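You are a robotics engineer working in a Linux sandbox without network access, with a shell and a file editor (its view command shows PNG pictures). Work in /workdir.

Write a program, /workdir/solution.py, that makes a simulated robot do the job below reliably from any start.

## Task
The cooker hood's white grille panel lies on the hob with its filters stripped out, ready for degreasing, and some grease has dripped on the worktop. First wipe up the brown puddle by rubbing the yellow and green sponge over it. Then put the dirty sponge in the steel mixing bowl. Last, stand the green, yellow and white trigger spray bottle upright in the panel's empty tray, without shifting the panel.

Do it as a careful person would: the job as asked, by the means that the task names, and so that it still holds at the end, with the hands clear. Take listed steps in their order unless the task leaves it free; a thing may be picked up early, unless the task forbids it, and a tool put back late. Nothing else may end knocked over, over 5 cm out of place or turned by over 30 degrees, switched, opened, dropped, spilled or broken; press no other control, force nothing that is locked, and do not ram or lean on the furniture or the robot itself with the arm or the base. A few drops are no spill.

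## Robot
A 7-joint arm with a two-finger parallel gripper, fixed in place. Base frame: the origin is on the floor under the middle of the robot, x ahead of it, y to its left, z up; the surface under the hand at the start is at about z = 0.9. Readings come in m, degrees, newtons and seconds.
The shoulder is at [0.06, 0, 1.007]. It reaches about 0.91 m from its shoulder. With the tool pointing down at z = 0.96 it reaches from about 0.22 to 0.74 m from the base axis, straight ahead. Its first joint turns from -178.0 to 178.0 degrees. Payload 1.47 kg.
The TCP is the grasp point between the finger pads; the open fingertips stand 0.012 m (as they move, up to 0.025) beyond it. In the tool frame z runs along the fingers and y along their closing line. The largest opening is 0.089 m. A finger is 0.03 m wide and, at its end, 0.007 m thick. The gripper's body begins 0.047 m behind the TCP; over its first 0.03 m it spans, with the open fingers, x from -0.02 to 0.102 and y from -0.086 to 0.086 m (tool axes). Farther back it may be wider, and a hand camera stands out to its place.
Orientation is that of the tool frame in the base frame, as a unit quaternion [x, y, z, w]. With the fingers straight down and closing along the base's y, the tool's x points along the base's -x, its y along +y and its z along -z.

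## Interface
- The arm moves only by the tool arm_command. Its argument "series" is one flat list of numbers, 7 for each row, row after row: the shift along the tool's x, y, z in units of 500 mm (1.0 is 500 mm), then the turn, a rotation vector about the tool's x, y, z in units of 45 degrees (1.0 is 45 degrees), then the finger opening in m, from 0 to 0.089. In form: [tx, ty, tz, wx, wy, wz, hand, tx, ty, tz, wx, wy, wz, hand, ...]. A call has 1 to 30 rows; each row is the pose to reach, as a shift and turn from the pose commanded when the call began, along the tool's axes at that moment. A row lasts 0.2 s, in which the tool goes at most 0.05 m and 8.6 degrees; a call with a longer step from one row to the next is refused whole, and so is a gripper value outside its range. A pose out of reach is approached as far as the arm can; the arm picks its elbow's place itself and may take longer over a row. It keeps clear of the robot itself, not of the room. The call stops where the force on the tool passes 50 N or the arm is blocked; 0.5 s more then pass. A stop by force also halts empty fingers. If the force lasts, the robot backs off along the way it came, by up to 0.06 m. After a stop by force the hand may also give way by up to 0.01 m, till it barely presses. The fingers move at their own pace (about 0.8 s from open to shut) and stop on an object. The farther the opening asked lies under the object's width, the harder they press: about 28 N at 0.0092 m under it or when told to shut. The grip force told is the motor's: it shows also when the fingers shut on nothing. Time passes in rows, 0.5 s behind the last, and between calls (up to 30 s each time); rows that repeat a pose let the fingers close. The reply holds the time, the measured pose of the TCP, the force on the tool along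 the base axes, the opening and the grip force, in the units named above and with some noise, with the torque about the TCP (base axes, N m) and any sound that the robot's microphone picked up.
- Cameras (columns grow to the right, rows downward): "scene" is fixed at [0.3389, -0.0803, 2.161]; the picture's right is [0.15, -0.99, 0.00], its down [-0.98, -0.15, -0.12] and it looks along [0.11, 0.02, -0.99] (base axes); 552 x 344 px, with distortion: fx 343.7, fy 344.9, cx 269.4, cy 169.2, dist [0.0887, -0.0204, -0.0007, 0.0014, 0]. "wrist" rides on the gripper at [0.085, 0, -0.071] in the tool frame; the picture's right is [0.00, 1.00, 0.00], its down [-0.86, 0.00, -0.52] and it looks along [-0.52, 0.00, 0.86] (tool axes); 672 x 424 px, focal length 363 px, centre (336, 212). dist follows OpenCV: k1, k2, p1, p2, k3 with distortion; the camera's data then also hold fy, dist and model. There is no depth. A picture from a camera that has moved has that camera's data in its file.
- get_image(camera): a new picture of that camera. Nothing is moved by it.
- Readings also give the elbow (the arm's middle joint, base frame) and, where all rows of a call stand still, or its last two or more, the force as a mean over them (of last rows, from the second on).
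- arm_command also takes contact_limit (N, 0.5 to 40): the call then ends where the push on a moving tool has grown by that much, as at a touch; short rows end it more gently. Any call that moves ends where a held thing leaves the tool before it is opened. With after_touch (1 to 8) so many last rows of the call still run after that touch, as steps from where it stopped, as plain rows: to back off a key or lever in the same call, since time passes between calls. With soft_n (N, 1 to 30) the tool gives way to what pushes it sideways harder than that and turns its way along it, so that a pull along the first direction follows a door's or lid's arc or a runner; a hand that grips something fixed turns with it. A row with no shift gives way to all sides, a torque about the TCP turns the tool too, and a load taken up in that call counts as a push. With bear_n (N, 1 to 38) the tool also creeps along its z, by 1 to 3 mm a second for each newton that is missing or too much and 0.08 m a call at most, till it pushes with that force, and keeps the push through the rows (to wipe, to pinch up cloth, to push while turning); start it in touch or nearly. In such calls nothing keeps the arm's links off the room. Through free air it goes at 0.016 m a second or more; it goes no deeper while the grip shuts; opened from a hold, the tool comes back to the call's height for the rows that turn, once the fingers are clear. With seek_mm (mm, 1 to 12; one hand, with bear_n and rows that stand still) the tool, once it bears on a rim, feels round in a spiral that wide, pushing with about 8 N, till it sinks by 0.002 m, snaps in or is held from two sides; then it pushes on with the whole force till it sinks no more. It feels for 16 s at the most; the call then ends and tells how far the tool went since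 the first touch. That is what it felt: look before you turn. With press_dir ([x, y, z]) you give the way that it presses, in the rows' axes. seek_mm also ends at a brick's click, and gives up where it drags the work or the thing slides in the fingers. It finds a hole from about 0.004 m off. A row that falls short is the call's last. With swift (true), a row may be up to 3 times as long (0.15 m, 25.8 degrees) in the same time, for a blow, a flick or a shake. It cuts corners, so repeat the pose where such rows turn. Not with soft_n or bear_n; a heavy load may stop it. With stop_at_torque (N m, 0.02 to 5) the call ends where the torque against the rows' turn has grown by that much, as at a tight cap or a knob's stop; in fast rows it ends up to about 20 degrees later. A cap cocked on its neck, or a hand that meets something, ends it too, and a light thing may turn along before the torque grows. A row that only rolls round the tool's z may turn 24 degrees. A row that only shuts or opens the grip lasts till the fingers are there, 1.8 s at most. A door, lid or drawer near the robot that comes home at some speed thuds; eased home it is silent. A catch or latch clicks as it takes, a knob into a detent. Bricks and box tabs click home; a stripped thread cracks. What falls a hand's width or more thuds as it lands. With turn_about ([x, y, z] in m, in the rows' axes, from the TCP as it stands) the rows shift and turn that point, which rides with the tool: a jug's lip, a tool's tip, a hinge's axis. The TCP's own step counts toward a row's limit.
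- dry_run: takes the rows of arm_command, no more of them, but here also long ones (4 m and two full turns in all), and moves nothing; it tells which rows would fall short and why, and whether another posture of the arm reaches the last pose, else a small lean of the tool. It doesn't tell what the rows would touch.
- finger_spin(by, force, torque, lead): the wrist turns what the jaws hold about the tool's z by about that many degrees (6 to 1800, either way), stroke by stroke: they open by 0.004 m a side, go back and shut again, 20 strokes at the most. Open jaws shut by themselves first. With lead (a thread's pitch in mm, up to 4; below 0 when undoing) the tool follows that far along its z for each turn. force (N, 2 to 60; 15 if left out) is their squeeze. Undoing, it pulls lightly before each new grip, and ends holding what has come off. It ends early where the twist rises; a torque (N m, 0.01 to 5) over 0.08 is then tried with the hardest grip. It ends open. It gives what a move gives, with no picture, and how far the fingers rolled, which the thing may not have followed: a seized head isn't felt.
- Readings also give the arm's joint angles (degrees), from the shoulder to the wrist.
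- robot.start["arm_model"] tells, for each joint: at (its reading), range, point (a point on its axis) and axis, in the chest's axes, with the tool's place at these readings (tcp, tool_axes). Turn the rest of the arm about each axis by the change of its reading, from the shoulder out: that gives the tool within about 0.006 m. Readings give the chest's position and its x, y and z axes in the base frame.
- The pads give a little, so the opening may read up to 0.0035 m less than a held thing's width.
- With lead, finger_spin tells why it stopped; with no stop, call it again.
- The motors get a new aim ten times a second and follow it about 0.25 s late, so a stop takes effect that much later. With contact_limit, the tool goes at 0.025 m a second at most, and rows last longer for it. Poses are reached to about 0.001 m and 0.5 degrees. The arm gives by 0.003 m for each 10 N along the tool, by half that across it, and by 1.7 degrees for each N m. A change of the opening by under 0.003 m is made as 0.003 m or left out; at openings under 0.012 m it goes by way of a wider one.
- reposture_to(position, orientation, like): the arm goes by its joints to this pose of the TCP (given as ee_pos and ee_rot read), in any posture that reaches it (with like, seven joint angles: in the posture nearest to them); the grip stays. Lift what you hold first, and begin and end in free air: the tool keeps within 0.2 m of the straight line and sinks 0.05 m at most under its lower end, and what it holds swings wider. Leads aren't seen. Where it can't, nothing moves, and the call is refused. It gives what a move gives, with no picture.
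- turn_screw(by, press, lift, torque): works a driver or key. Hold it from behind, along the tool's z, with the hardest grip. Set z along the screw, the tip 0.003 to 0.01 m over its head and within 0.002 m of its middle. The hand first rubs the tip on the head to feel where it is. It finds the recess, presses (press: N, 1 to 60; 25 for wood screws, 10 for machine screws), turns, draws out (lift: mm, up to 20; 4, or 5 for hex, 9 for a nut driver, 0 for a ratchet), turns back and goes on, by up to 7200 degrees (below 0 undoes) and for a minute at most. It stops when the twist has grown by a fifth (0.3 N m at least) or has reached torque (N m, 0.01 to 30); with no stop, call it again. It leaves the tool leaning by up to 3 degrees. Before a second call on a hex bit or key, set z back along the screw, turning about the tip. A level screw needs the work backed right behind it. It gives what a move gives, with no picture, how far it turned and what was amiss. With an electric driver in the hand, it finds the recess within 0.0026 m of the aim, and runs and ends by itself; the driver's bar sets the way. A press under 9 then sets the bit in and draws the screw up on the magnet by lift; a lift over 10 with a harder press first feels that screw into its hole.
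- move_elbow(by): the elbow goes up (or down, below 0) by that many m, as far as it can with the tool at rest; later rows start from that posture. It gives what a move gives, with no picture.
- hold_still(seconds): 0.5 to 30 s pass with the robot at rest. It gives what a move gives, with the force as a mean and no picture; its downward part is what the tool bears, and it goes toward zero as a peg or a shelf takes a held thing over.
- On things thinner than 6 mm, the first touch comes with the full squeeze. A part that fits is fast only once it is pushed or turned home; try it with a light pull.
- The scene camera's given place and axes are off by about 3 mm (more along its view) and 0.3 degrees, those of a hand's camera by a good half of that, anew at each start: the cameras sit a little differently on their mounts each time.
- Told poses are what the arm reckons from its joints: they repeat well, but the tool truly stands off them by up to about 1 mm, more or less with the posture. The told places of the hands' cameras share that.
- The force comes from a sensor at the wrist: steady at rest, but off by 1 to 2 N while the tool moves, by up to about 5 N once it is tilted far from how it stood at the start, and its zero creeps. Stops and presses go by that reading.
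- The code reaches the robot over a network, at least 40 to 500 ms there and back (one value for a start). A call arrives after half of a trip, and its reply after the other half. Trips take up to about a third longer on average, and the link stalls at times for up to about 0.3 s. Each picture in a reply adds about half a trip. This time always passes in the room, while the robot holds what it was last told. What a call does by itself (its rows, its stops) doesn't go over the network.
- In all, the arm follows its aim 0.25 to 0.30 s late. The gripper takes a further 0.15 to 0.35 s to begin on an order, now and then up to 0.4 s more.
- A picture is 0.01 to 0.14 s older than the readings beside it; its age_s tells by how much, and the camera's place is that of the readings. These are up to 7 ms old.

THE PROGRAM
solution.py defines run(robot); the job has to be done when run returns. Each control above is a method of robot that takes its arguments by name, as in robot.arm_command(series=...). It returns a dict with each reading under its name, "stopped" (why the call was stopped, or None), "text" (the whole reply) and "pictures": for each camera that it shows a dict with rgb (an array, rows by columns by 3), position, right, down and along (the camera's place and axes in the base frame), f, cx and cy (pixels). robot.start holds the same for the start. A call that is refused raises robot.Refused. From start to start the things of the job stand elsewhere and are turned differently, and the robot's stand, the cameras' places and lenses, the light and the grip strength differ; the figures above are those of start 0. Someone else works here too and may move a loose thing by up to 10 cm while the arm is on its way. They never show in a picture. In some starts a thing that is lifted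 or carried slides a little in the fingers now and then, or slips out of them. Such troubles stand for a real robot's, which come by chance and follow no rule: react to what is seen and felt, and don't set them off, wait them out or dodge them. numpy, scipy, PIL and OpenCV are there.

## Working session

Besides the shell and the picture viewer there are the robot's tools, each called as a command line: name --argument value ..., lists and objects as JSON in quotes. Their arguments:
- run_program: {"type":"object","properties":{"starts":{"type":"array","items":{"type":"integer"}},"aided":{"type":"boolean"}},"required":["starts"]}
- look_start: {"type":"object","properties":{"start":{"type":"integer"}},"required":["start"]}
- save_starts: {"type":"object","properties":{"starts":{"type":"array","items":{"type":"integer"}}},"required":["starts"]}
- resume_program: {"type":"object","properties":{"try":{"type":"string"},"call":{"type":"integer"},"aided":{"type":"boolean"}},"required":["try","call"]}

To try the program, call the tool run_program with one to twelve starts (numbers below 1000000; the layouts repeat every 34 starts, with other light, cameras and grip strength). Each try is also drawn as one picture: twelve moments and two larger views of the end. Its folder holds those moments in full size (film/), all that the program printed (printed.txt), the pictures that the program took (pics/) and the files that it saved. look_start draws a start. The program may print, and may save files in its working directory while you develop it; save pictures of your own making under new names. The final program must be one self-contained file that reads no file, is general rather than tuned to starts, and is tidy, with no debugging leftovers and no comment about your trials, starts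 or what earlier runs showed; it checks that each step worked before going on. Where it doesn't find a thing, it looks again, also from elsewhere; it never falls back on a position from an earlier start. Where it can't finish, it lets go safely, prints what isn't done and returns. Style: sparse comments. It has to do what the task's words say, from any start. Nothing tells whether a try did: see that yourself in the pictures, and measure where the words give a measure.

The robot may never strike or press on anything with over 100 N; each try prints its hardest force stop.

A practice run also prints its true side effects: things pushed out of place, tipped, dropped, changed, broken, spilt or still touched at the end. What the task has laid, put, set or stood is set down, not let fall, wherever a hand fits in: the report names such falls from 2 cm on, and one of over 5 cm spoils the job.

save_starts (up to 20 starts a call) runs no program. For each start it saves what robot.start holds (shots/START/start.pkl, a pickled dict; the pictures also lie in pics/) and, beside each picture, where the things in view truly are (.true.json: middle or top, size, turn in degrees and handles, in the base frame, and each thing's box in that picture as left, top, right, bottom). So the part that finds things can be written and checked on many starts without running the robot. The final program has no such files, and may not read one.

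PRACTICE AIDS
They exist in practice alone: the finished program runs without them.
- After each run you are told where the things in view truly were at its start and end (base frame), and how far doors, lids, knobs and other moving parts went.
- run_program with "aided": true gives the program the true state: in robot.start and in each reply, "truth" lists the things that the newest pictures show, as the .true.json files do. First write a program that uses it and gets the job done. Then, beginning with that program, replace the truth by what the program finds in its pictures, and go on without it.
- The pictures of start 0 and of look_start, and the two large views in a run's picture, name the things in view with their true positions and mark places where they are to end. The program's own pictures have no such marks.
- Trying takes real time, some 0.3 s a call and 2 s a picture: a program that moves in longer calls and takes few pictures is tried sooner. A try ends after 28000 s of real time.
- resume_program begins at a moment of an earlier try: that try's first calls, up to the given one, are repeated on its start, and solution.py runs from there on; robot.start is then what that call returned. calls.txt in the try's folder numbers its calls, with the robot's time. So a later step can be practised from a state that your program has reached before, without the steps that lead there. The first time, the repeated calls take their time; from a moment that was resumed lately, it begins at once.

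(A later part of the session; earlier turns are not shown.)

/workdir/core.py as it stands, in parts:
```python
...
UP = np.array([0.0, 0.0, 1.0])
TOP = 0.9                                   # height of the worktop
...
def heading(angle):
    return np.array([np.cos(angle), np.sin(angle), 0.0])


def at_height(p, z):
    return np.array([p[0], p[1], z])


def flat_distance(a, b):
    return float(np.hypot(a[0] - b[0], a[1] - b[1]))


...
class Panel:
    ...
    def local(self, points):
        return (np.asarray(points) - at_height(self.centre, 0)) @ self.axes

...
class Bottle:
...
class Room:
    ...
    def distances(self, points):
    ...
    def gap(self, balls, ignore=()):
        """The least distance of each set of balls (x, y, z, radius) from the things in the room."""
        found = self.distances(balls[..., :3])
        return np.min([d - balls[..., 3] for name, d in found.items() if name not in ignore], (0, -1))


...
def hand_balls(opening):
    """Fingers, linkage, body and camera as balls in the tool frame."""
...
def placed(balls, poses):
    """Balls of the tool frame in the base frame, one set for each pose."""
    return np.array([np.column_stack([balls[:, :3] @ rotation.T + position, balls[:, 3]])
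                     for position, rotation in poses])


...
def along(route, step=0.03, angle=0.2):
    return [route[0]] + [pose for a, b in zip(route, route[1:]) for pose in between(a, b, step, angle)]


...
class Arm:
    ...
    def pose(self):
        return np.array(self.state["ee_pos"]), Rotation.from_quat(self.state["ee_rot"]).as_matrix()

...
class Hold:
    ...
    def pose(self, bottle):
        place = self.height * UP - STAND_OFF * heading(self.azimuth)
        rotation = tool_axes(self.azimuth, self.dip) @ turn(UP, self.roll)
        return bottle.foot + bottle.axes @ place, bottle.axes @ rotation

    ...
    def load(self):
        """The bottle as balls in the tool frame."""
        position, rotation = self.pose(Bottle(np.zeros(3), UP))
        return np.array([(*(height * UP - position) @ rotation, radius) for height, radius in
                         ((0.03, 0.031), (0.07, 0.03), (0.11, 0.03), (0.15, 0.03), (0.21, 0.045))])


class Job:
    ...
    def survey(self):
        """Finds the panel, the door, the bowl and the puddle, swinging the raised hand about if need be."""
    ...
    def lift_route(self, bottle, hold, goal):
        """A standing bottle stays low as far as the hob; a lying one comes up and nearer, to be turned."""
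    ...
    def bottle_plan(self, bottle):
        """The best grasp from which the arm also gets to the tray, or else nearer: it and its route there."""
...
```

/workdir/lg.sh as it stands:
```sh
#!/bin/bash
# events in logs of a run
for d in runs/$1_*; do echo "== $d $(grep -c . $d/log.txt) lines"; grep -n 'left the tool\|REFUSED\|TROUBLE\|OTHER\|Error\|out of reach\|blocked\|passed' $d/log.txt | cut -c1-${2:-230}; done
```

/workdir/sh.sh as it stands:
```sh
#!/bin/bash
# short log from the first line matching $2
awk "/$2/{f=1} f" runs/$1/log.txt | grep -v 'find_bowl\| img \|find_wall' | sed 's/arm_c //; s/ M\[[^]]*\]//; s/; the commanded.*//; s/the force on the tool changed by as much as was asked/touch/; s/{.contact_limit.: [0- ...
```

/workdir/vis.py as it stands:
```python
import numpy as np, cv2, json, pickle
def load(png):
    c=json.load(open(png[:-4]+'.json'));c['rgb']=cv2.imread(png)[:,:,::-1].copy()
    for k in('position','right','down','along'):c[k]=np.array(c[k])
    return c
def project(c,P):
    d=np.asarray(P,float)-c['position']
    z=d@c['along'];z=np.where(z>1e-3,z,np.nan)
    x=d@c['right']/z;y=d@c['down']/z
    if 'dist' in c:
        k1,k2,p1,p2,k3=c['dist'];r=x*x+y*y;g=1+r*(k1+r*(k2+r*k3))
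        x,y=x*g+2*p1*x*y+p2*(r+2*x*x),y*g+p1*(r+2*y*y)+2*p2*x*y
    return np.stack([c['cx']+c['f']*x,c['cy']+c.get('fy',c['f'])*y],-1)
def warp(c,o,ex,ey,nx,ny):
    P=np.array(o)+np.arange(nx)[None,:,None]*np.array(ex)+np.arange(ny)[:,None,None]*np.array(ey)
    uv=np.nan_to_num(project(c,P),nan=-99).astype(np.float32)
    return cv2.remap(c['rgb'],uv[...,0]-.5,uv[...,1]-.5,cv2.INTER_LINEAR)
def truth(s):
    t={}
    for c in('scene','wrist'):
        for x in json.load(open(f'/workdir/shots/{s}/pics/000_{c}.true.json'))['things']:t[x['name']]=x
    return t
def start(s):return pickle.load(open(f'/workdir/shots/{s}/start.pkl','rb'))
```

run_program --starts '[53,54,55,57,58,60]'

```text
start 53: the program ran to its end; ended at 107 s after 51 calls; force stops 0; side effects: none; picture: runs/019_start53/film.png
truly, at the start (base frame, m): sponge middle [0.474, 0.374, 0.916]; steel mixing bowl middle [0.392, -0.255, 0.962], turned -105.0 degrees; degreaser spray bottle middle [0.779, -0.361, 1.019], turned -71.0 degrees; grille panel tray top [0.76, 0.0, 0.947], turned -90.0 degrees
truly, at the end (base frame, m): sponge middle [0.379, -0.26, 0.924]; steel mixing bowl middle [0.392, -0.255, 0.962], turned -105.0 degrees; degreaser spray bottle middle [0.755, 0.008, 1.067], turned -64.0 degrees; grille panel tray top [0.76, 0.0, 0.947], turned -90.0 degrees; spray trigger middle [0.745, 0.03, 1.153], turned to -0.0 degrees (shut 0.0, open 20.0); small burner cap middle [0.685, -0.078, 0.924], turned -90.0 degrees; hood grille panel middle [0.782, 0.0, 0.998], turned -90.0 degrees; right pan support middle [0.798, -0.083, 0.925], turned -90.0 degrees; large burner cap middle [0.685, 0.135, 0.924], turned -90.0 degrees; left pan support middle [0.8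, 0.134, 0.925], turned -90.0 degrees; medium burner cap middle [0.91, -0.078, 0.924], turned -90.0 degrees; medium burner cap middle [0.91, 0.135, 0.924], turned -90.0 degrees; left slide bolt middle [0.989, -0.244, 1.038], slid to 0.0 (shut 0.0, open 0.012)
truly, parts that move: top drawer unit drawer slides from 0 (shut) to 475 (open) mm: 0 at the start, 0 to 0 on the way, 0 at the end; oven mode dial turns from 0 (shut) to 270 (open) degrees: 0 at the start, 0 to 0 on the way, 0 at the end; second drawer unit drawer slides from 0 (shut) to 475 (open) mm: 0 at the start, 0 to 0 on the way, 0 at the end; oven temperature dial turns from 0 (shut) to 260 (open) degrees: 0 at the start, 0 to 0 on the way, 0 at the end; kitchen door turns from 0 (shut) to 90 (open) degrees: 90 at the start, 90 to 90 on the way, 90 at the end; spray trigger turns from 0 (shut) to 20 (open) degrees: -0 at the start, -0 to -0 on the way, -0 at the end; front right knob turns from 0 (shut) to 170 (open) degrees: 0 at the start, 0 to 0 on the way, 0 at the end; back left knob turns from 0 (shut) to 170 (open) degrees: 0 at the start, 0 to 0 on the way, 0 at the end

start 54: the program ran to its end; ended at 100 s after 51 calls; force stops 0; side effects: none; picture: runs/019_start54/film.png
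truly, at the start (base frame, m): sponge middle [0.52, 0.369, 0.916]; steel mixing bowl middle [0.376, -0.214, 0.962], turned 83.0 degrees; degreaser spray bottle middle [0.769, -0.417, 1.019], turned -39.0 degrees; grille panel tray top [0.76, 0.05, 0.947], turned -90.0 degrees
truly, at the end (base frame, m): sponge middle [0.356, -0.2, 0.929]; steel mixing bowl middle [0.376, -0.214, 0.962], turned 83.0 degrees; degreaser spray bottle middle [0.752, 0.047, 1.067], turned 6.0 degrees; grille panel tray top [0.76, 0.05, 0.947], turned -90.0 degrees; spray trigger middle [0.728, 0.045, 1.153], turned to -0.0 degrees (shut 0.0, open 20.0); small burner cap middle [0.685, -0.028, 0.924], turned -90.0 degrees; large burner cap middle [0.685, 0.185, 0.924], turned -90.0 degrees; hood grille panel middle [0.782, 0.05, 0.998], turned -90.0 degrees; right pan support middle [0.798, -0.033, 0.925], turned -90.0 degrees; left pan support middle [0.8, 0.184, 0.925], turned -90.0 degrees; medium burner cap middle [0.91, -0.028, 0.924], turned -90.0 degrees; medium burner cap middle [0.91, 0.185, 0.924], turned -90.0 degrees; back left knob middle [0.771, -0.212, 0.92], turned to 0.0 degrees (shut 0.0, open 170.0); back right knob middle [0.849, -0.212, 0.92], turned to 0.0 degrees (shut 0.0, open 170.0); right slide bolt middle [0.989, 0.294, 1.038], slid to 0.0 (shut 0.0, open 0.012); left slide bolt middle [0.989, -0.194, 1.038], slid to 0.0 (shut 0.0, open 0.012)
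truly, parts that move: top drawer unit drawer slides from 0 (shut) to 475 (open) mm: 0 at the start, 0 to 0 on the way, 0 at the end; oven mode dial turns from 0 (shut) to 270 (open) degrees: 0 at the start, 0 to 0 on the way, 0 at the end; oven temperature dial turns from 0 (shut) to 260 (open) degrees: 0 at the start, 0 to 0 on the way, 0 at the end; oven door turns from 0 (shut) to 88 (open) degrees: -0 at the start, -0 to -0 on the way, -0 at the end; kitchen door turns from 0 (shut) to 90 (open) degrees: 90 at the start, 90 to 90 on the way, 90 at the end; spray trigger turns from 0 (shut) to 20 (open) degrees: -0 at the start, -0 to -0 on the way, -0 at the end; back right knob turns from 0 (shut) to 170 (open) degrees: 0 at the start, 0 to 0 on the way, 0 at the end; back left knob turns from 0 (shut) to 170 (open) degrees: 0 at the start, 0 to 0 on the way, 0 at the end

start 55: the program ran to its end; ended at 119 s after 57 calls; force stops 0; side effects: none; picture: runs/019_start55/film.png
truly, at the start (base frame, m): sponge middle [0.456, 0.398, 0.916]; steel mixing bowl middle [0.443, -0.169, 0.962], turned 165.0 degrees; degreaser spray bottle middle [0.705, -0.384, 1.019], turned -165.0 degrees; grille panel tray top [0.81, 0.05, 0.947], turned -90.0 degrees
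truly, at the end (base frame, m): sponge middle [0.427, -0.168, 0.925]; steel mixing bowl middle [0.443, -0.169, 0.962], turned 165.0 degrees; degreaser spray bottle middle [0.82, 0.051, 1.067], turned -155.0 degrees; grille panel tray top [0.811, 0.053, 0.947], turned -90.0 degrees; hood grille panel middle [0.833, 0.053, 0.998], turned -90.0 degrees; right pan support middle [0.849, -0.033, 0.925], turned -90.0 degrees; large burner cap middle [0.735, 0.185, 0.924], turned -90.0 degrees; left pan support middle [0.85, 0.185, 0.925], turned -90.0 degrees; medium burner cap middle [0.96, -0.028, 0.924], turned -90.0 degrees; medium burner cap middle [0.96, 0.185, 0.924], turned -90.0 degrees; left slide bolt middle [1.037, -0.193, 1.038], slid to 0.0 (shut 0.0, open 0.012)
truly, parts that move: top drawer unit drawer slides from 0 (shut) to 475 (open) mm: 0 at the start, 0 to 0 on the way, 0 at the end; oven mode dial turns from 0 (shut) to 270 (open) degrees: 0 at the start, 0 to 0 on the way, 0 at the end; second drawer unit drawer slides from 0 (shut) to 475 (open) mm: 0 at the start, 0 to 0 on the way, 0 at the end; oven temperature dial turns from 0 (shut) to 260 (open) degrees: 0 at the start, 0 to 0 on the way, 0 at the end; kitchen door turns from 0 (shut) to 90 (open) degrees: 90 at the start, 90 to 90 on the way, 90 at the end; front left knob turns from 0 (shut) to 170 (open) degrees: 0 at the start, 0 to 0 on the way, 0 at the end; front right knob turns from 0 (shut) to 170 (open) degrees: 0 at the start, 0 to 0 on the way, 0 at the end; back left knob turns from 0 (shut) to 170 (open) degrees: 0 at the start, 0 to 0 on the way, 0 at the end

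start 57: the program ran to its end; ended at 147 s after 109 calls; force stops 0; side effects: none; picture: runs/019_start57/film.png
truly, at the start (base frame, m): sponge middle [0.422, 0.445, 0.916]; steel mixing bowl middle [0.383, -0.197, 0.962], turned 170.0 degrees; degreaser spray bottle middle [0.596, -0.532, 1.019], turned 176.0 degrees; grille panel tray top [0.76, 0.05, 0.947], turned -90.0 degrees
truly, at the end (base frame, m): sponge middle [0.371, -0.2, 0.924]; steel mixing bowl middle [0.383, -0.197, 0.962], turned 170.0 degrees; degreaser spray bottle middle [0.758, 0.06, 1.067], turned -104.0 degrees; grille panel tray top [0.771, 0.078, 0.947], turned -95.0 degrees; spray trigger middle [0.764, 0.084, 1.153], turned to -0.0 degrees (shut 0.0, open 20.0); large burner cap middle [0.685, 0.185, 0.924], turned -90.0 degrees; small burner cap middle [0.685, -0.028, 0.924], turned -90.0 degrees; hood grille panel middle [0.793, 0.076, 0.998], turned -95.0 degrees; left pan support middle [0.8, 0.184, 0.925], turned -90.0 degrees; right pan support middle [0.798, -0.033, 0.925], turned -90.0 degrees; medium burner cap middle [0.91, 0.185, 0.924], turned -90.0 degrees; medium burner cap middle [0.91, -0.028, 0.924], turned -90.0 degrees; front left knob middle [0.615, -0.212, 0.92], turned to 0.0 degrees (shut 0.0, open 170.0); front right knob middle [0.693, -0.212, 0.92], turned to 0.0 degrees (shut 0.0, open 170.0); back left knob middle [0.771, -0.212, 0.92], turned to 0.0 degrees (shut 0.0, open 170.0); back right knob middle [0.849, -0.212, 0.92], turned to 0.0 degrees (shut 0.0, open 170.0)
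truly, parts that move: top drawer unit drawer slides from 0 (shut) to 475 (open) mm: 0 at the start, 0 to 0 on the way, 0 at the end; oven mode dial turns from 0 (shut) to 270 (open) degrees: 0 at the start, 0 to 0 on the way, 0 at the end; second drawer unit drawer slides from 0 (shut) to 475 (open) mm: 0 at the start, 0 to 0 on the way, 0 at the end; oven temperature dial turns from 0 (shut) to 260 (open) degrees: 0 at the start, 0 to 0 on the way, 0 at the end; kitchen door turns from 0 (shut) to 90 (open) degrees: 90 at the start, 90 to 90 on the way, 90 at the end; spray trigger turns from 0 (shut) to 20 (open) degrees: -0 at the start, -0 to -0 on the way, -0 at the end; back left knob turns from 0 (shut) to 170 (open) degrees: 0 at the start, 0 to 0 on the way, 0 at the end; back right knob turns from 0 (shut) to 170 (open) degrees: 0 at the start, 0 to 0 on the way, 0 at the end

start 58: the program ran to its end; ended at 113 s after 51 calls; force stops 0; side effects: none; picture: runs/019_start58/film.png
truly, at the start (base frame, m): sponge middle [0.51, 0.377, 0.916]; steel mixing bowl middle [0.377, -0.282, 0.962], turned -173.0 degrees; degreaser spray bottle middle [0.584, -0.473, 1.019], turned 83.0 degrees; grille panel tray top [0.76, 0.0, 0.947], turned -90.0 degrees
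truly, at the end (base frame, m): sponge middle [0.36, -0.284, 0.926]; steel mixing bowl middle [0.377, -0.282, 0.962], turned -173.0 degrees; degreaser spray bottle middle [0.757, -0.004, 1.067], turned 154.0 degrees; grille panel tray top [0.76, 0.0, 0.947], turned -90.0 degrees; small burner cap middle [0.685, -0.078, 0.924], turned -90.0 degrees; hood grille panel middle [0.782, 0.0, 0.998], turned -90.0 degrees; left pan support middle [0.8, 0.134, 0.925], turned -90.0 degrees; right pan support middle [0.798, -0.083, 0.925], turned -90.0 degrees; medium burner cap middle [0.91, 0.135, 0.924], turned -90.0 degrees; medium burner cap middle [0.91, -0.078, 0.924], turned -90.0 degrees; front right knob middle [0.693, -0.262, 0.92], turned to 0.0 degrees (shut 0.0, open 170.0); back left knob middle [0.771, -0.262, 0.92], turned to 0.0 degrees (shut 0.0, open 170.0); back right knob middle [0.849, -0.262, 0.92], turned to 0.0 degrees (shut 0.0, open 170.0)
truly, parts that move: top drawer unit drawer slides from 0 (shut) to 475 (open) mm: 0 at the start, 0 to 0 on the way, 0 at the end; oven mode dial turns from 0 (shut) to 270 (open) degrees: 0 at the start, 0 to 0 on the way, 0 at the end; second drawer unit drawer slides from 0 (shut) to 475 (open) mm: 0 at the start, 0 to 0 on the way, 0 at the end; oven temperature dial turns from 0 (shut) to 260 (open) degrees: 0 at the start, 0 to 0 on the way, 0 at the end; kitchen door turns from 0 (shut) to 90 (open) degrees: 90 at the start, 90 to 90 on the way, 90 at the end; front right knob turns from 0 (shut) to 170 (open) degrees: 0 at the start, 0 to 0 on the way, 0 at the end; front left knob turns from 0 (shut) to 170 (open) degrees: 0 at the start, 0 to 0 on the way, 0 at the end; back left knob turns from 0 (shut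) to 170 (open) degrees: 0 at the start, 0 to 0 on the way, 0 at the end

start 60: the program ran to its end; ended at 94 s after 51 calls; force stops 0; side effects: none; picture: runs/019_start60/film.png
truly, at the start (base frame, m): sponge middle [0.352, 0.189, 0.916]; steel mixing bowl middle [0.44, -0.292, 0.962], turned -5.0 degrees; degreaser spray bottle middle [0.672, -0.381, 1.019], turned 137.0 degrees; grille panel tray top [0.81, 0.0, 0.947], turned -90.0 degrees
truly, at the end (base frame, m): sponge middle [0.426, -0.293, 0.924]; steel mixing bowl middle [0.44, -0.292, 0.962], turned -5.0 degrees; degreaser spray bottle middle [0.815, 0.007, 1.067], turned -172.0 degrees; grille panel tray top [0.81, 0.0, 0.947], turned -90.0 degrees; spray trigger middle [0.839, 0.01, 1.153], turned to -0.0 degrees (shut 0.0, open 20.0); large burner cap middle [0.735, 0.135, 0.924], turned -90.0 degrees; small burner cap middle [0.735, -0.078, 0.924], turned -90.0 degrees; hood grille panel middle [0.832, 0.0, 0.998], turned -90.0 degrees; left pan support middle [0.85, 0.134, 0.925], turned -90.0 degrees; right pan support middle [0.848, -0.083, 0.925], turned -90.0 degrees; medium burner cap middle [0.96, 0.135, 0.924], turned -90.0 degrees; medium burner cap middle [0.96, -0.078, 0.924], turned -90.0 degrees; front right knob middle [0.743, -0.262, 0.92], turned to 0.0 degrees (shut 0.0, open 170.0); back left knob middle [0.821, -0.262, 0.92], turned to 0.0 degrees (shut 0.0, open 170.0); right slide bolt middle [1.039, 0.244, 1.038], slid to 0.0 (shut 0.0, open 0.012); back right knob middle [0.899, -0.262, 0.92], turned to 0.0 degrees (shut 0.0, open 170.0)
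truly, parts that move: oven mode dial turns from 0 (shut) to 270 (open) degrees: 0 at the start, 0 to 0 on the way, 0 at the end; oven temperature dial turns from 0 (shut) to 260 (open) degrees: 0 at the start, 0 to 0 on the way, 0 at the end; top drawer unit drawer slides from 0 (shut) to 475 (open) mm: 0 at the start, 0 to 0 on the way, 0 at the end; spray trigger turns from 0 (shut) to 20 (open) degrees: -0 at the start, -0 to -0 on the way, -0 at the end; kitchen door turns from 0 (shut) to 90 (open) degrees: 90 at the start, 90 to 90 on the way, 90 at the end; back left knob turns from 0 (shut) to 170 (open) degrees: 0 at the start, 0 to 0 on the way, 0 at the end; back right knob turns from 0 (shut) to 170 (open) degrees: 0 at the start, 0 to 0 on the way, 0 at the end; left slide bolt slides from 0 (shut) to 12 (open) mm: 0 at the start, 0 to 0 on the way, 0 at the end
```

```bash
cd /workdir && ./lg.sh 019; ./sh.sh 019_start57 'close_in' 200 | head -90
```

```text
== runs/019_start53 73 lines
== runs/019_start54 73 lines
== runs/019_start55 79 lines
== runs/019_start57 133 lines
38:24 REFUSED reposture_to it found no way there; nothing moved {'position': [0.365, -0.202, 1.246], 'orientation': [0.968, 0.25, 0.0, -0.0], 'like': [-66.509, -12.998, 25.674, 81.613, 5.994, 110.019, -68.338]}
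39:25 REFUSED reposture_to it found no way there; nothing moved {'position': [0.365, -0.202, 1.246], 'orientation': [0.968, 0.25, 0.0, -0.0], 'like': [-66.758, -13.025, 25.858, 81.611, 6.047, 110.026, -68.39]}
40:26 REFUSED reposture_to it found no way there; nothing moved {'position': [0.365, -0.202, 1.246], 'orientation': [0.968, 0.25, 0.0, -0.0], 'like': [-64.468, -12.789, 24.154, 81.626, 5.572, 109.97, -67.924]}
41:27 REFUSED reposture_to it found no way there; nothing moved {'position': [0.365, -0.202, 1.246], 'orientation': [0.968, 0.25, 0.0, -0.0], 'like': [-67.894, -13.15, 26.696, 81.604, 6.288, 110.056, -68.626]}
42:28 REFUSED reposture_to it found no way there; nothing moved {'position': [0.365, -0.202, 1.246], 'orientation': [0.968, 0.25, 0.0, -0.0], 'like': [-68.34, -13.2, 27.023, 81.6, 6.383, 110.068, -68.72]}
43:29 REFUSED reposture_to it found no way there; nothing moved {'position': [0.365, -0.202, 1.246], 'orientation': [0.968, 0.25, 0.0, -0.0], 'like': [-71.742, -13.618, 29.493, 81.574, 7.135, 110.171, -69.457]}
44:30 REFUSED reposture_to it found no way there; nothing moved {'position': [0.365, -0.202, 1.246], 'orientation': [0.968, 0.25, 0.0, -0.0], 'like': [-71.948, -13.645, 29.641, 81.572, 7.182, 110.178, -69.503]}
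45:31 REFUSED reposture_to it found no way there; nothing moved {'position': [0.365, -0.202, 1.246], 'orientation': [0.968, 0.25, 0.0, -0.0], 'like': [-72.831, -13.764, 30.272, 81.564, 7.385, 110.208, -69.702]}
47:33 REFUSED reposture_to it found no way there; nothing moved {'position': [0.365, -0.202, 1.246], 'orientation': [0.968, 0.25, 0.0, -0.0], 'like': [-66.758, -13.025, 25.858, 81.611, 6.047, 110.026, -68.39]}
49:35 REFUSED reposture_to it found no way there; nothing moved {'position': [0.365, -0.202, 1.246], 'orientation': [0.968, 0.25, 0.0, -0.0], 'like': [-67.894, -13.15, 26.696, 81.604, 6.288, 110.056, -68.626]}
51:37 REFUSED reposture_to it found no way there; nothing moved {'position': [0.365, -0.202, 1.246], 'orientation': [0.968, 0.25, 0.0, -0.0], 'like': [-66.509, -12.998, 25.674, 81.613, 5.994, 110.019, -68.338]}
53:39 REFUSED reposture_to it found no way there; nothing moved {'position': [0.365, -0.202, 1.246], 'orientation': [0.968, 0.25, 0.0, -0.0], 'like': [-68.34, -13.2, 27.023, 81.6, 6.383, 110.068, -68.72]}
55:41 REFUSED reposture_to it found no way there; nothing moved {'position': [0.365, -0.202, 1.246], 'orientation': [0.968, 0.25, 0.0, -0.0], 'like': [-71.742, -13.618, 29.493, 81.574, 7.135, 110.171, -69.457]}
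57:43 REFUSED reposture_to it found no way there; nothing moved {'position': [0.365, -0.202, 1.246], 'orientation': [0.968, 0.25, 0.0, -0.0], 'like': [-71.948, -13.645, 29.641, 81.572, 7.182, 110.178, -69.503]}
59:45 REFUSED reposture_to it found no way there; nothing moved {'position': [0.365, -0.202, 1.246], 'orientation': [0.968, 0.25, 0.0, -0.0], 'like': [-72.831, -13.764, 30.272, 81.564, 7.385, 110.208, -69.702]}
61:47 REFUSED reposture_to it found no way there; nothing moved {'position': [0.365, -0.202, 1.246], 'orientation': [0.968, 0.25, 0.0, -0.0], 'like': [-73.472, -13.852, 30.728, 81.558, 7.533, 110.231, -69.848]}
63:49 REFUSED reposture_to it found no way there; nothing moved {'position': [0.365, -0.202, 1.166], 'orientation': [0.968, 0.25, 0.0, -0.0], 'like': [-64.166, -20.562, 22.965, 102.567, 7.965, 96.407, -70.616]}
65:51 REFUSED reposture_to it found no way there; nothing moved {'position': [0.365, -0.202, 1.166], 'orientation': [0.968, 0.25, 0.0, -0.0], 'like': [-65.584, -20.775, 23.975, 102.55, 8.38, 96.481, -71.041]}
67:53 REFUSED reposture_to it found no way there; nothing moved {'position': [0.365, -0.202, 1.166], 'orientation': [0.968, 0.25, 0.0, -0.0], 'like': [-68.366, -21.231, 25.932, 102.514, 9.213, 96.642, -71.895]}
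69:55 REFUSED reposture_to it found no way there; nothing moved {'position': [0.365, -0.202, 1.166], 'orientation': [0.968, 0.25, 0.0, -0.0], 'like': [-68.78, -21.303, 26.22, 102.508, 9.34, 96.667, -72.024]}
71:57 REFUSED reposture_to it found no way there; nothing moved {'position': [0.365, -0.202, 1.166], 'orientation': [0.968, 0.25, 0.0, -0.0], 'like': [-69.299, -21.395, 26.581, 102.501, 9.499, 96.7, -72.188]}
73:59 REFUSED reposture_to it found no way there; nothing moved {'position': [0.365, -0.202, 1.166], 'orientation': [0.968, 0.25, 0.0, -0.0], 'like': [-70.187, -21.557, 27.194, 102.487, 9.775, 96.758, -72.47]}
75:61 REFUSED reposture_to it found no way there; nothing moved {'position': [0.365, -0.202, 1.166], 'orientation': [0.968, 0.25, 0.0, -0.0], 'like': [-70.737, -21.66, 27.573, 102.479, 9.947, 96.796, -72.647]}
77:63 REFUSED reposture_to it found no way there; nothing moved {'position': [0.365, -0.202, 1.166], 'orientation': [0.968, 0.25, 0.0, -0.0], 'like': [-71.209, -21.75, 27.896, 102.472, 10.096, 96.828, -72.799]}
79:65 REFUSED reposture_to it found no way there; nothing moved {'position': [0.365, -0.202, 1.246], 'orientation': [0.968, 0.25, 0.0, -0.0], 'like': [-64.468, -12.789, 24.154, 81.626, 5.572, 109.97, -67.924]}
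81:67 REFUSED reposture_to it found no way there; nothing moved {'position': [0.365, -0.202, 1.246], 'orientation': [0.968, 0.25, 0.0, -0.0], 'like': [-57.688, -12.216, 19.012, 81.66, 4.243, 109.837, -66.619]}
83:69 REFUSED reposture_to it found no way there; nothing moved {'position': [0.365, -0.202, 1.246], 'orientation': [0.968, 0.25, 0.0, -0.0], 'like': [-57.496, -12.203, 18.865, 81.661, 4.207, 109.834, -66.584]}
85:71 REFUSED reposture_to it found no way there; nothing moved {'position': [0.365, -0.202, 1.246], 'orientation': [0.968, 0.25, 0.0, -0.0], 'like': [-66.509, -12.998, 25.674, 81.613, 5.994, 110.019, -68.338]}
87:73 REFUSED reposture_to it found no way there; nothing moved {'position': [0.365, -0.202, 1.246], 'orientation': [0.968, 0.25, 0.0, -0.0], 'like': [-66.758, -13.025, 25.858, 81.611, 6.047, 110.026, -68.39]}
89:75 REFUSED reposture_to it found no way there; nothing moved {'position': [0.365, -0.202, 1.246], 'orientation': [0.968, 0.25, 0.0, -0.0], 'like': [-67.894, -13.15, 26.696, 81.604, 6.288, 110.056, -68.626]}
91:77 REFUSED reposture_to it found no way there; nothing moved {'position': [0.365, -0.202, 1.246], 'orientation': [0.968, 0.25, 0.0, -0.0], 'like': [-68.34, -13.2, 27.023, 81.6, 6.383, 110.068, -68.72]}
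93:79 REFUSED reposture_to it found no way there; nothing moved {'position': [0.365, -0.202, 1.246], 'orientation': [0.968, 0.25, 0.0, -0.0], 'like': [-71.742, -13.618, 29.493, 81.574, 7.135, 110.171, -69.457]}
94:TROUBLE there is no free way to a pose run>run>put_sponge_in_bowl>go_to
== runs/019_start58 73 lines
== runs/019_start60 73 lines
92 t114.0 c0.1 close_in n6 p[0.608,-0.457,1.006] F[0.2,-0.3,0.3] w0.0888 g0.1 q[-41,44,28,67,-79,82,-75] 
 find_bottle -> Bottle(foot=[ 0.589, -0.532, 0.9 ], axis=[0., 0., 1.], fit=(0.7606270498331686))
94 t118.5 c0.1 close_in n3 CL p[0.592,-0.521,0.971] F[0.3,-0.1,0.5] w0.0888 g0.1 q[-45,49,25,64,-81,75,-76] 
95 t120.0 c0.0 grip n1 p[0.592,-0.521,0.97] F[0.2,-0.2,0.4] w0.058 g22.5 q[-45,49,25,64,-81,75,-76] 
97 t121.8 c0.0 move_upright n3 p[0.592,-0.52,0.998] F[0.2,-0.2,-4.2] w0.058 g22.8 q[-44,48,25,63,-80,76,-79] 
98 t125.3 c0.0 move_upright n14 p[0.649,-0.312,0.998] F[-1.7,-3.0,-3.3] w0.058 g22.4 q[-45,26,36,99,-85,61,-71] 
100 t127.4 c0.0 move_upright n5 p[0.649,-0.31,1.055] F[0.0,-0.3,-4.1] w0.058 g22.6 q[-45,22,37,96,-79,62,-78] 
101 t134.2 c0.0 move_upright n9 CL p[0.687,-0.164,1.055] F[-0.7,-0.4,-4.3] w0.058 g22.3 q[-43,16,44,105,-80,53,-80] 
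103 t135.6 c0.0 move_upright n2 p[0.687,-0.164,1.059] F[-0.4,-0.2,-4.0] w0.058 g22.5 q[-43,16,44,104,-80,53,-81] 
104 t139.2 c0.0 move_upright n14 p[0.748,0.058,1.056] F[-0.3,-0.3,-4.2] w0.058 g22.8 q[-31,23,50,100,-87,45,-87] 
105 t141.9 c0.0 set_bottle_down n6 CL p[0.747,0.058,1.017] F[-0.6,-0.2,-2.1] w0.058 g22.3 q[-31,26,49,102,-94,45,-81] stopped in row 6: touch
106 t143.4 c0.0 grip n1 p[0.747,0.057,1.017] F[-0.5,-0.4,0.3] w0.0884 g0.0 q[-31,26,49,102,-94,45,-81] 
107 t146.0 c0.0 release n9 p[0.639,0.11,1.076] F[-0.3,0.0,0.3] w0.0884 g0.1 q[-36,-3,54,119,-70,38,-85] 
 find_bottle -> Bottle(foot=[0.758, 0.052, 0.947], axis=[0., 0., 1.], fit=(0.7368395260130589))
```

```bash
cd /workdir && ./sh.sh 019_start55 'close_in' 200 | head -40; ./sh.sh 019_start53 'close_in' 200 | head -40
```

```text
35 t79.2 c0.1 close_in n6 p[0.636,-0.397,1.014] F[0.5,0.7,0.1] w0.0889 g0.1 q[-13,31,-40,89,76,58,87] 
 find_bottle -> Bottle(foot=[ 0.698, -0.387, 0.9 ], axis=[0., 0., 1.], fit=(0.8916029868409268))
37 t83.3 c0.1 close_in n3 CL p[0.687,-0.389,0.97] F[1.1,0.8,0.3] w0.0889 g0.1 q[-14,40,-36,82,81,54,87] 
38 t84.9 c0.0 grip n1 p[0.687,-0.389,0.97] F[1.1,1.1,0.8] w0.0576 g23.2 q[-14,40,-36,82,81,54,87] 
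40 t86.6 c0.0 move_upright n3 p[0.687,-0.39,0.995] F[0.5,0.6,-4.2] w0.0576 g23.5 q[-14,38,-37,81,79,56,90] 
41 t88.3 c0.0 move_upright n5 p[0.705,-0.32,0.997] F[0.5,0.8,1.2] w0.0576 g13.3 q[-5,33,-38,88,79,51,89] 
43 t91.3 c0.0 move_upright n6 p[0.705,-0.321,1.077] F[1.0,0.5,-4.4] w0.0572 g27.8 q[-5,30,-40,82,70,56,100] 
44 t95.3 c0.0 move_upright n8 CL p[0.724,-0.252,1.078] F[1.6,1.1,-3.5] w0.0572 g27.4 q[2,26,-38,87,68,50,101] stopped in row 5: touch
46 t97.3 c0.0 move_upright n4 p[0.723,-0.253,1.118] F[0.8,1.0,-4.1] w0.0572 g28.1 q[2,25,-40,83,64,53,106] 
47 t100.8 c0.0 move_upright n4 CL p[0.741,-0.187,1.118] F[1.2,1.3,-4.1] w0.0572 g28.2 q[8,22,-38,86,62,49,110] 
49 t102.3 c0.0 move_upright n2 p[0.741,-0.187,1.118] F[1.3,1.1,-4.1] w0.0572 g27.6 q[8,22,-38,86,62,49,110] 
50 t106.1 c0.0 move_upright n15 p[0.802,0.045,1.118] F[0.8,0.7,-4.4] w0.0572 g27.7 q[26,28,-35,80,56,40,125] 
51 t108.6 c0.0 set_bottle_down n12 CL p[0.803,0.044,1.084] F[1.5,1.2,-2.1] w0.0572 g27.8 q[25,28,-32,84,60,36,120] stopped in row 5: touch
52 t110.3 c0.0 grip n1 p[0.803,0.044,1.084] F[1.1,0.9,0.2] w0.0627 g0.1 q[25,28,-32,84,60,36,120] 
53 t113.8 c0.0 set_bottle_down n7 CL p[0.802,0.044,1.017] F[1.1,0.7,0.3] w0.0627 g0.1 q[23,31,-27,88,68,30,110] 
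54 t115.4 c0.0 grip n1 p[0.802,0.044,1.017] F[1.1,0.7,0.3] w0.0889 g0.1 q[23,31,-27,88,68,30,110] 
55 t117.9 c0.0 release n9 p[0.692,-0.004,1.077] F[1.3,1.0,0.2] w0.0889 g0.1 q[27,5,-31,112,56,28,111] 
 find_bottle -> Bottle(foot=[0.817, 0.048, 0.947], axis=[0., 0., 1.], fit=(0.8716477929849886))
34 t77.3 c0.1 close_in n6 p[0.717,-0.385,1.03] F[-0.2,0.0,-0.2] w0.0888 g0.1 q[-14,45,-43,68,81,65,95] 
 find_bottle -> Bottle(foot=[ 0.783, -0.37 , 0.9 ], axis=[0., 0., 1.], fit=(0.8509726860292299))
36 t81.4 c0.1 close_in n3 CL p[0.773,-0.373,0.985] F[-0.1,-0.2,0.0] w0.0888 g0.0 q[-16,56,-42,56,84,62,99] 
37 t83.0 c0.0 grip n1 p[0.773,-0.372,0.986] F[0.0,0.4,0.6] w0.0578 g23.8 q[-16,56,-42,56,85,62,99] 
39 t84.7 c0.0 move_upright n3 p[0.772,-0.373,1.013] F[-0.2,0.0,-4.5] w0.0578 g23.9 q[-16,55,-42,53,83,64,102] 
40 t85.9 c0.0 move_upright n2 p[0.773,-0.373,1.012] F[-0.3,0.0,-4.5] w0.0578 g24.0 q[-17,55,-42,53,83,64,102] 
42 t88.0 c0.0 move_upright n5 p[0.773,-0.372,1.071] F[-0.3,0.0,-4.0] w0.0578 g23.9 q[-20,55,-42,44,80,68,110] 
43 t94.2 c0.0 move_upright n8 CL p[0.764,-0.237,1.07] F[-0.4,0.1,-4.7] w0.0578 g23.4 q[6,36,-47,77,76,56,103] 
45 t95.7 c0.0 move_upright n2 p[0.765,-0.237,1.069] F[-0.2,-0.1,-4.6] w0.0578 g24.3 q[6,36,-47,77,76,56,103] 
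46 t99.4 c0.0 move_upright n15 p[0.749,-0.003,1.07] F[-0.1,-0.1,-4.6] w0.0578 g24.0 q[38,20,-48,99,66,34,111] 
47 t102.0 c0.0 set_bottle_down n6 CL p[0.75,-0.003,1.033] F[-0.2,-0.1,-2.7] w0.0578 g23.9 q[37,23,-46,101,75,32,104] stopped in row 6: touch
48 t103.6 c0.0 grip n1 p[0.75,-0.003,1.033] F[-0.2,-0.1,-0.2] w0.0888 g0.1 q[37,23,-46,101,75,32,104] 
49 t106.2 c0.0 release n9 p[0.637,-0.043,1.092] F[-0.2,-0.2,-0.2] w0.0888 g0.0 q[42,-11,-46,124,37,22,123] 
 find_bottle -> Bottle(foot=[ 0.758, -0. , 0.947], axis=[0., 0., 1.], fit=(0.9079377539553599))
```

View /workdir/runs/019_start57/film.png

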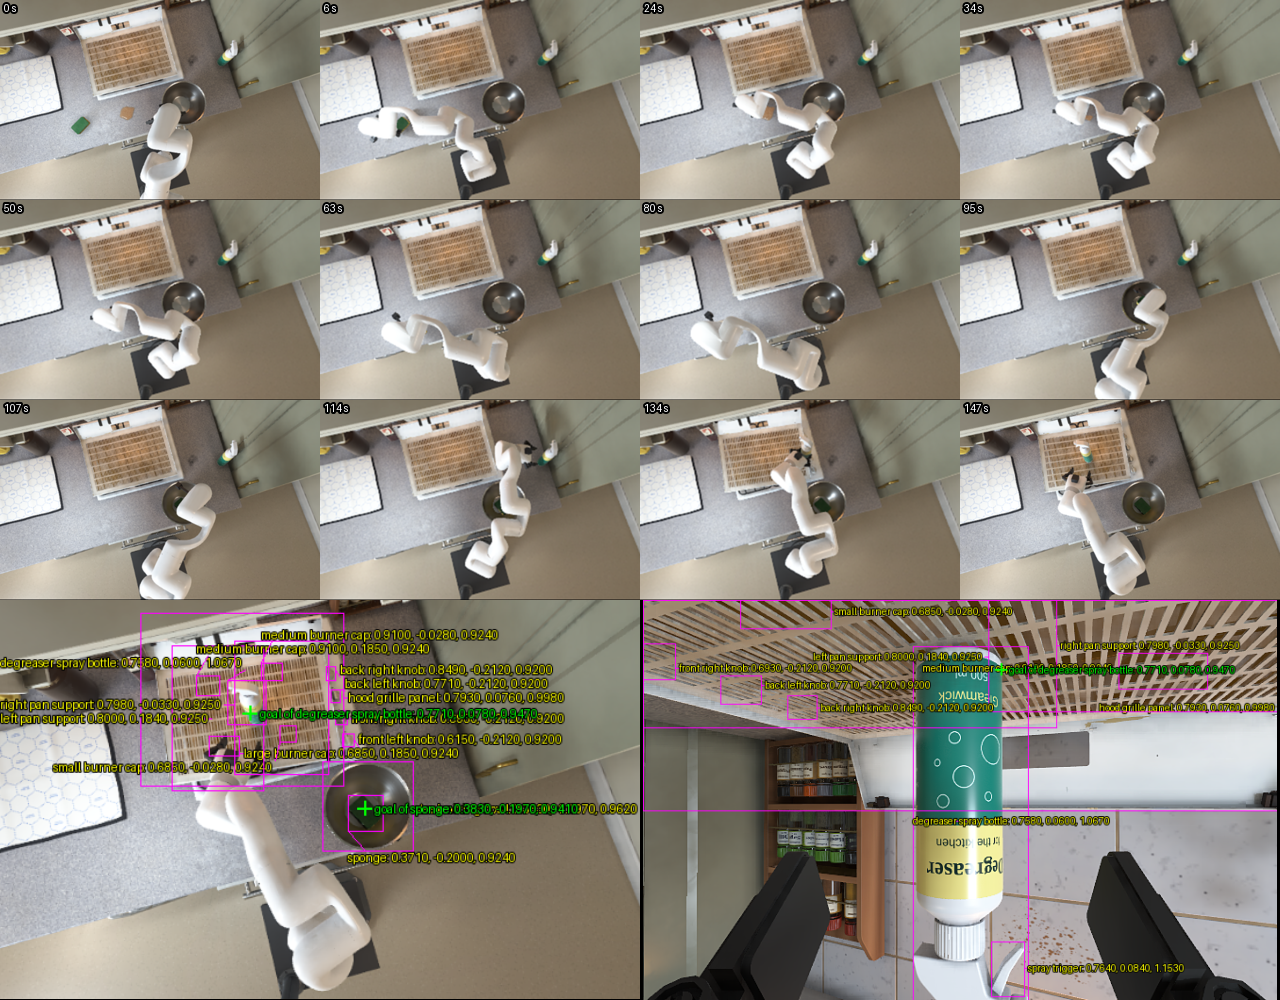

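```bash
cd /workdir && sed -n 1,37p runs/019_start57/log.txt | cut -c1-200 | grep -v 'find_bowl\| img '; sed -n '46p;48p;50p;92,112p' runs/019_start57/log.txt | cut -c1-200| grep -v 'find_bowl\| img '; cat tplan.py; ls shots | wc -l; ls shots | sort -n | tr '\n' ' '
```

```text
      find_panel -> Panel(centre=([0.757, 0.053, 0.947]), yaw=(-0.004020773243995551))
      find_wall -> -0.6240000000000002
      find_bottle -> Bottle(foot=([ 0.587, -0.526,  0.9  ]), axis=([0., 0., 1.]), fit=(0.8136210798584074))
      find_puddle -> 542 pts
      find_puddle -> 605 pts
      find_sponge -> Sponge(centre=([0.42 , 0.455, 0.915]), yaw=(2.1538087571911113), size=([0.09 , 0.06 , 0.031]), fit=(0.9122395822223905))
3 t6.1 c0.2 repos reposture n0  p[0.42,0.455,1.007] F[-0.1,-0.1,0.0] M[0.01,-0.01,-0.01] w0.0888 g0.1 q[3,42,74,81,-40,86,-48]  
      find_sponge -> Sponge(centre=([0.421, 0.443, 0.915]), yaw=(2.1338991822486078), size=([0.09 , 0.06 , 0.031]), fit=(0.9029414222067794))
5 t7.7 c0.2 arm_c go_to n2  p[0.421,0.443,1.007] F[0.1,0.1,0.0] M[-0.01,0.01,0.0] w0.0861 g0.0 q[0,40,75,84,-39,85,-48]  
6 t9.1 c0.0 arm_c take_sponge n3  p[0.421,0.443,0.962] F[0.0,-0.2,0.2] M[0.03,0.0,0.0] w0.0861 g0.1 q[-2,42,74,90,-42,79,-46]  
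7 t11.0 c0.0 arm_c take_sponge n1 {'contact_limit': 4} p[0.421,0.443,0.932] F[-0.2,-0.1,0.1] M[0.02,-0.03,-0.01] w0.0861 g0.0 q[-2,44,73,93,-43,76,-45]  
8 t13.2 c0.0 arm_c grip n1  p[0.421,0.444,0.935] F[-0.1,-0.2,4.4] M[0.0,-0.04,0.01] w0.0428 g8.7 q[-2,44,73,93,-43,76,-45]  
9 t14.4 c0.0 arm_c take_sponge n2  p[0.421,0.443,0.959] F[-0.1,0.1,0.0] M[-0.01,-0.01,0.0] w0.042 g7.1 q[-2,42,73,90,-41,79,-46]  
10 t17.8 c0.1 arm_c go_to n13  p[0.35,0.295,1.091] F[-0.2,-0.1,-0.1] M[0.04,-0.02,0.0] w0.042 g7.3 q[-65,26,125,109,-21,87,34]  
      find_grease -> 1594 pts
13 t21.4 c0.9 arm_c go_to n7  p[0.479,0.214,0.963] F[-0.2,-0.2,0.1] M[0.0,-0.04,-0.02] w0.042 g7.4 q[-54,37,96,114,-38,75,-19]  
14 t23.6 c0.0 arm_c rub n4 {'contact_limit': 3} p[0.478,0.215,0.938] F[0.0,-0.5,1.7] M[0.03,0.0,0.0] w0.0424 g7.8 q[-53,37,94,117,-40,71,-18] stopped in row 4: the force on the tool changed by as much
15 t28.7 c0.0 arm_c rub n22 {'bear_n': 5} p[0.462,0.218,0.934] F[1.4,-0.9,4.5] M[0.0,-0.11,-0.01] w0.0428 g8.5 q[-56,36,96,121,-39,69,-17]  
16 t33.9 c0.0 arm_c rub n22 {'bear_n': 5} p[0.444,0.224,0.934] F[1.9,-0.6,4.5] M[0.01,-0.07,0.0] w0.0428 g8.9 q[-58,35,99,123,-38,68,-16]  
17 t39.0 c0.0 arm_c rub n22 {'bear_n': 5} p[0.424,0.228,0.934] F[1.6,-0.8,4.9] M[0.0,-0.11,-0.01] w0.0428 g9.2 q[-61,35,103,126,-37,68,-14]  
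18 t44.1 c0.0 arm_c rub n22 {'bear_n': 5} p[0.408,0.234,0.934] F[1.9,-0.6,4.5] M[-0.02,-0.06,-0.01] w0.0428 g8.3 q[-62,36,106,128,-38,68,-11]  
19 t48.9 c0.0 arm_c rub n20 {'bear_n': 5} p[0.406,0.233,0.934] F[-1.1,-2.1,4.7] M[0.01,0.01,0.0] w0.0428 g8.9 q[-62,37,106,128,-38,69,-11]  
20 t50.0 c0.0 arm_c rub n2  p[0.406,0.233,0.972] F[-0.3,0.1,0.1] M[0.0,-0.04,-0.01] w0.042 g7.6 q[-64,38,111,124,-36,74,-12]  
21 t52.2 c0.1 arm_c go_to n7  p[0.355,0.298,1.09] F[-0.1,-0.1,0.0] M[0.02,-0.04,-0.01] w0.042 g7.6 q[-66,23,125,108,-19,86,32]  
      find_grease -> 0 pts
32 t56.5 c0.7 arm_c go_to n3  p[0.356,0.297,1.149] F[0.0,-0.1,-0.2] M[0.0,-0.01,-0.01] w0.042 g7.8 q[-66,20,125,96,-16,95,30]  
34 t57.9 c0.0 arm_c go_to n2  p[0.356,0.298,1.15] F[-0.2,0.0,0.0] M[0.02,-0.03,0.0] w0.042 g7.5 q[-65,19,124,96,-16,96,29]  
36 t59.2 c0.0 arm_c go_to n2  p[0.355,0.298,1.149] F[-0.2,-0.2,0.0] M[0.05,-0.03,0.0] w0.042 g6.9 q[-65,19,124,96,-16,95,29]  
78 t88.0 c0.0 arm_c go_to n2  p[0.355,0.297,1.23] F[0.0,-0.1,-0.1] M[0.03,-0.01,0.0] w0.042 g7.0 q[-62,8,115,76,-8,108,22]  
79 REFUSED reposture_to it found no way there; nothing moved {'position': [0.365, -0.202, 1.246], 'orientation': [0.968, 0.25, 0.0, -0.0], 'like': [-71.742, -13.618, 29.493, 81.574, 7.135, 110.171, -6
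TROUBLE there is no free way to a pose run>run>put_sponge_in_bowl>go_to
80 t90.1 c0.0 arm_c go_to n5  p[0.428,0.205,1.18] F[-0.2,0.0,0.0] M[0.01,-0.02,0.0] w0.042 g7.8 q[-68,22,116,88,-20,102,17]  
82 t95.4 c0.2 arm_c go_to n20  p[0.365,-0.202,1.086] F[0.0,-0.3,0.1] M[0.05,-0.01,0.0] w0.042 g7.4 q[-63,-24,23,119,10,84,-71]  
84 t102.5 c0.1 arm_c put_sponge_in_bowl n4 {'contact_limit': 2.5} p[0.366,-0.202,0.945] F[0.7,0.3,1.1] M[-0.02,0.0,0.0] w0.042 g7.5 q[-62,-21,26,139,10,60,-71] stopped in row 4: the force on the tool 
85 t104.1 c0.0 arm_c grip n1  p[0.366,-0.202,0.945] F[0.1,0.0,0.0] M[0.01,0.02,-0.01] w0.0751 g0.0 q[-62,-21,26,139,10,60,-71]  
86 t106.2 c0.0 arm_c put_sponge_in_bowl n7  p[0.367,-0.201,1.175] F[-0.1,0.0,0.2] M[0.01,-0.02,-0.01] w0.0751 g0.0 q[-61,-20,21,101,7,98,-69]  
      find_bottle -> Bottle(foot=([ 0.588, -0.526,  0.9  ]), axis=([0., 0., 1.]), fit=(0.8113969191593837))
90 t111.6 c1.2 arm_c go_to n11  p[0.634,-0.351,1.075] F[0.3,0.0,0.8] M[0.1,0.02,-0.03] w0.0888 g0.1 q[-30,40,30,63,-76,95,-77]  
      find_bottle -> Bottle(foot=([ 0.59 , -0.524,  0.9  ]), axis=([0., 0., 1.]), fit=(0.8990923103977336))
import sys,time,numpy as np
from multiprocessing import Pool
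from core import *
from vis import start,truth
class Stub:
    Refused=type('Refused',(Exception,),{})
    def __init__(s,n): s.start=start(n)
def job(n):
    j=Job(Stub(n));j.survey();return j
mode=sys.argv[1]
def one(n):
    j=job(n);rng=np.random.default_rng(n);room=j.room;room.wall=room.wall or -0.625;out=[]
    t=truth(n);B=t['degreaser spray bottle'];b0=at_height(np.array(B['centre'])+.0095*heading(np.radians(B['yaw'])),TOP)
    for k in range(int(sys.argv[2])):
        while True:
            if mode=='up':
                b=Bottle(b0+(k>0)*rng.uniform(0.03,0.1)*heading(rng.uniform(0,7)),UP)
                balls=np.array([[*(b.foot+UP*h),r] for h,r in((0.01,.029),(.06,.029),(.12,.029),(.22,.04))])
            else:
                p=b0+(room.panel.centre-b0)*rng.uniform(0,1)+rng.normal(0,0.03,3);fl=room.floor_at(p)
                b=Bottle(at_height(p,fl+BOTTLE_R),heading(rng.uniform(0,7)))
                balls=np.array([[*(b.foot+b.axis*h),.026] for h in(0.02,.06,.1,.14,.18,.22)])
                if any(room.floor_at(x[:3])!=fl for x in balls):continue
            if replace(room,bottle=None).gap(balls,ignore=('floor',))>0 or (k==0 and mode=='up'):break
        room.bottle=b;t0=time.process_time()
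        try:h,o=j.bottle_plan(b);r=(1,h.height,round(np.degrees(h.azimuth-(j.bearing(b.foot) if b.upright else 0))),round(np.degrees(h.dip)),round(np.degrees(h.roll)),h.opening,'tray' if abs(o[1][1][2,2])<0.7 else 'lay')
        except Trouble:r=(0,)
        rel=round(np.degrees((np.arctan2(b.axis[1],b.axis[0])-j.bearing(b.middle)+np.pi)%(2*np.pi)-np.pi))
        out.append((n,k,np.round(room.panel.local(b.middle),2).tolist(),round(flat_distance(b.middle,j.arm.kinematics.shoulder),2),rel,r,round(time.process_time()-t0,1)))
    return out
with Pool(2) as p:R=sum(p.map(one,[n for n in range(34)]),[])
ok=[r for r in R if r[5][0]];print(len(ok),'of',len(R),'time max',max(r[6] for r in R),'mean',np.mean([r[6] for r in R]))
for r in [r for r in R if not r[5][0]][:30]:print(*r)
from collections import Counter
for i in range(1,7):print(Counter(r[5][i] for r in ok).most_common())
100
0 1 2 3 4 5 6 7 8 9 10 11 12 13 14 15 16 17 18 19 20 21 22 23 24 25 26 27 28 29 30 31 32 33 34 35 36 37 38 39 40 41 42 43 44 45 46 47 48 49 50 51 52 53 54 55 56 57 58 59 60 61 62 63 64 65 66 67 68 69 70 71 72 73 74 75 76 77 78 79 80 81 82 83 84 85 86 87 88 89 90 91 92 93 94 95 96 97 98 99 
```

```bash
cd /workdir && cat > tcarry.py <<'E'
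import sys,time,numpy as np
from multiprocessing import Pool
from core import *
from vis import start,truth
class Stub:
    Refused=type('Refused',(Exception,),{})
    def __init__(s,n): s.start=start(n)
def one(n):
    j=Job(Stub(n));j.survey();rng=np.random.default_rng(n);room=j.room;room.wall=room.wall or -0.625;out=[]
    t=truth(n);B=t['degreaser spray bottle'];b0=at_height(np.array(B['centre'])+.0095*heading(np.radians(B['yaw'])),TOP)
    for k in range(int(sys.argv[1])):
        while True:
            b=Bottle(b0+(k>0)*rng.uniform(0.03,0.1)*heading(rng.uniform(0,7)),UP)
            balls=np.array([[*(b.foot+UP*h),r] for h,r in((0.01,.029),(.06,.029),(.12,.029),(.22,.04))])
            if replace(room,bottle=None).gap(balls,ignore=('floor',))>0 or k==0:break
        room.bottle=b;t0=time.process_time()
        try:h,o=j.bottle_plan(b)
        except Trouble: out.append(f'{n} {k} NONE {np.round(room.panel.local(b.foot),2)}');continue
        dt=time.process_time()-t0
        r=replace(room,bottle=None);route=[h.pose(b)]+j.lift_route(b,h,o[0])+[o[0]]
        s=f'{n} {k} h{h.height} dip{np.degrees(h.dip):.0f} t{dt:.0f} low{flat_distance(route[1][0],route[2][0]):.2f} '
        for nm,balls,ign in(('hand',hand_balls(0.058),()),('load',h.load(),('floor',))):
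            P=placed(balls,along(route,0.01));d=r.distances(P[...,:3]);d={a:(v-P[...,3]).min(1) for a,v in d.items() if a not in ign}
            s+=f' {nm}: '+' '.join(f'{a} {v.min()*1e3:.0f}({v[0]*1e3:.0f})' for a,v in d.items() if v.min()<0.012 and a!='inside')
        out.append(s)
    return out
with Pool(2) as p:print('\n'.join(sum(p.map(one,range(34)),[])))
E
python3 - 1 < tcarry.py
```

```text
0 0 h0.07 dip40 t1 low0.08  hand: rim 6(57) load: 
1 0 h0.07 dip40 t4 low0.09  hand:  load: 
2 0 h0.07 dip40 t2 low0.19  hand:  load: 
3 0 h0.07 dip32 t1 low0.12  hand:  load: 
4 0 h0.085 dip40 t2 low0.20  hand:  load: 
5 0 h0.12 dip32 t1 low0.12  hand:  load: 
6 0 h0.07 dip40 t1 low0.03  hand:  load: 
7 0 h0.07 dip40 t9 low0.19  hand: rim 5(143) load: 
8 0 h0.14 dip32 t1 low0.06  hand:  load: 
9 0 h0.085 dip40 t2 low0.02  hand:  load: 
10 0 h0.07 dip40 t4 low0.12  hand:  load: 
11 0 h0.07 dip40 t1 low0.02  hand:  load: 
12 0 h0.07 dip32 t1 low0.19  hand:  load: 
13 0 h0.07 dip40 t7 low0.14  hand: rim 6(115) load: 
14 0 h0.07 dip40 t1 low0.17  hand: rim 5(120) load: 
15 0 h0.07 dip40 t1 low0.21  hand: rim 5(150) load: door 10(10)
16 0 h0.07 dip32 t2 low0.03  hand:  load: 
17 0 h0.085 dip23 t3 low0.17  hand: bowl 9(72) load: 
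18 0 h0.07 dip32 t1 low0.17  hand: rim 8(153) load: 
19 0 h0.085 dip40 t2 low0.00  hand:  load: 
20 0 h0.07 dip40 t1 low0.10  hand:  load: 
21 0 h0.07 dip40 t2 low0.07  hand:  load: 
22 0 h0.12 dip40 t1 low0.01  hand:  load: 
23 0 h0.07 dip32 t1 low0.22  hand: floor -0(22) rim -11(137) fittings 5(130) load: door -6(-6)
24 0 h0.07 dip40 t1 low0.10  hand: rim 5(48) load: 
25 0 h0.07 dip32 t1 low0.19  hand:  load: 
26 0 h0.12 dip40 t1 low0.01  hand:  load: 
27 0 h0.085 dip40 t1 low0.05  hand:  load: 
28 0 h0.07 dip40 t1 low0.01  hand:  load: 
29 0 h0.085 dip40 t7 low0.16  hand:  load: 
30 0 h0.07 dip32 t1 low0.01  hand:  load: 
31 0 h0.07 dip32 t2 low0.09  hand:  load: 
32 0 h0.07 dip32 t1 low0.00  hand:  load: 
33 0 h0.1 dip40 t1 low0.00  hand:  load: fittings 9(9)
```

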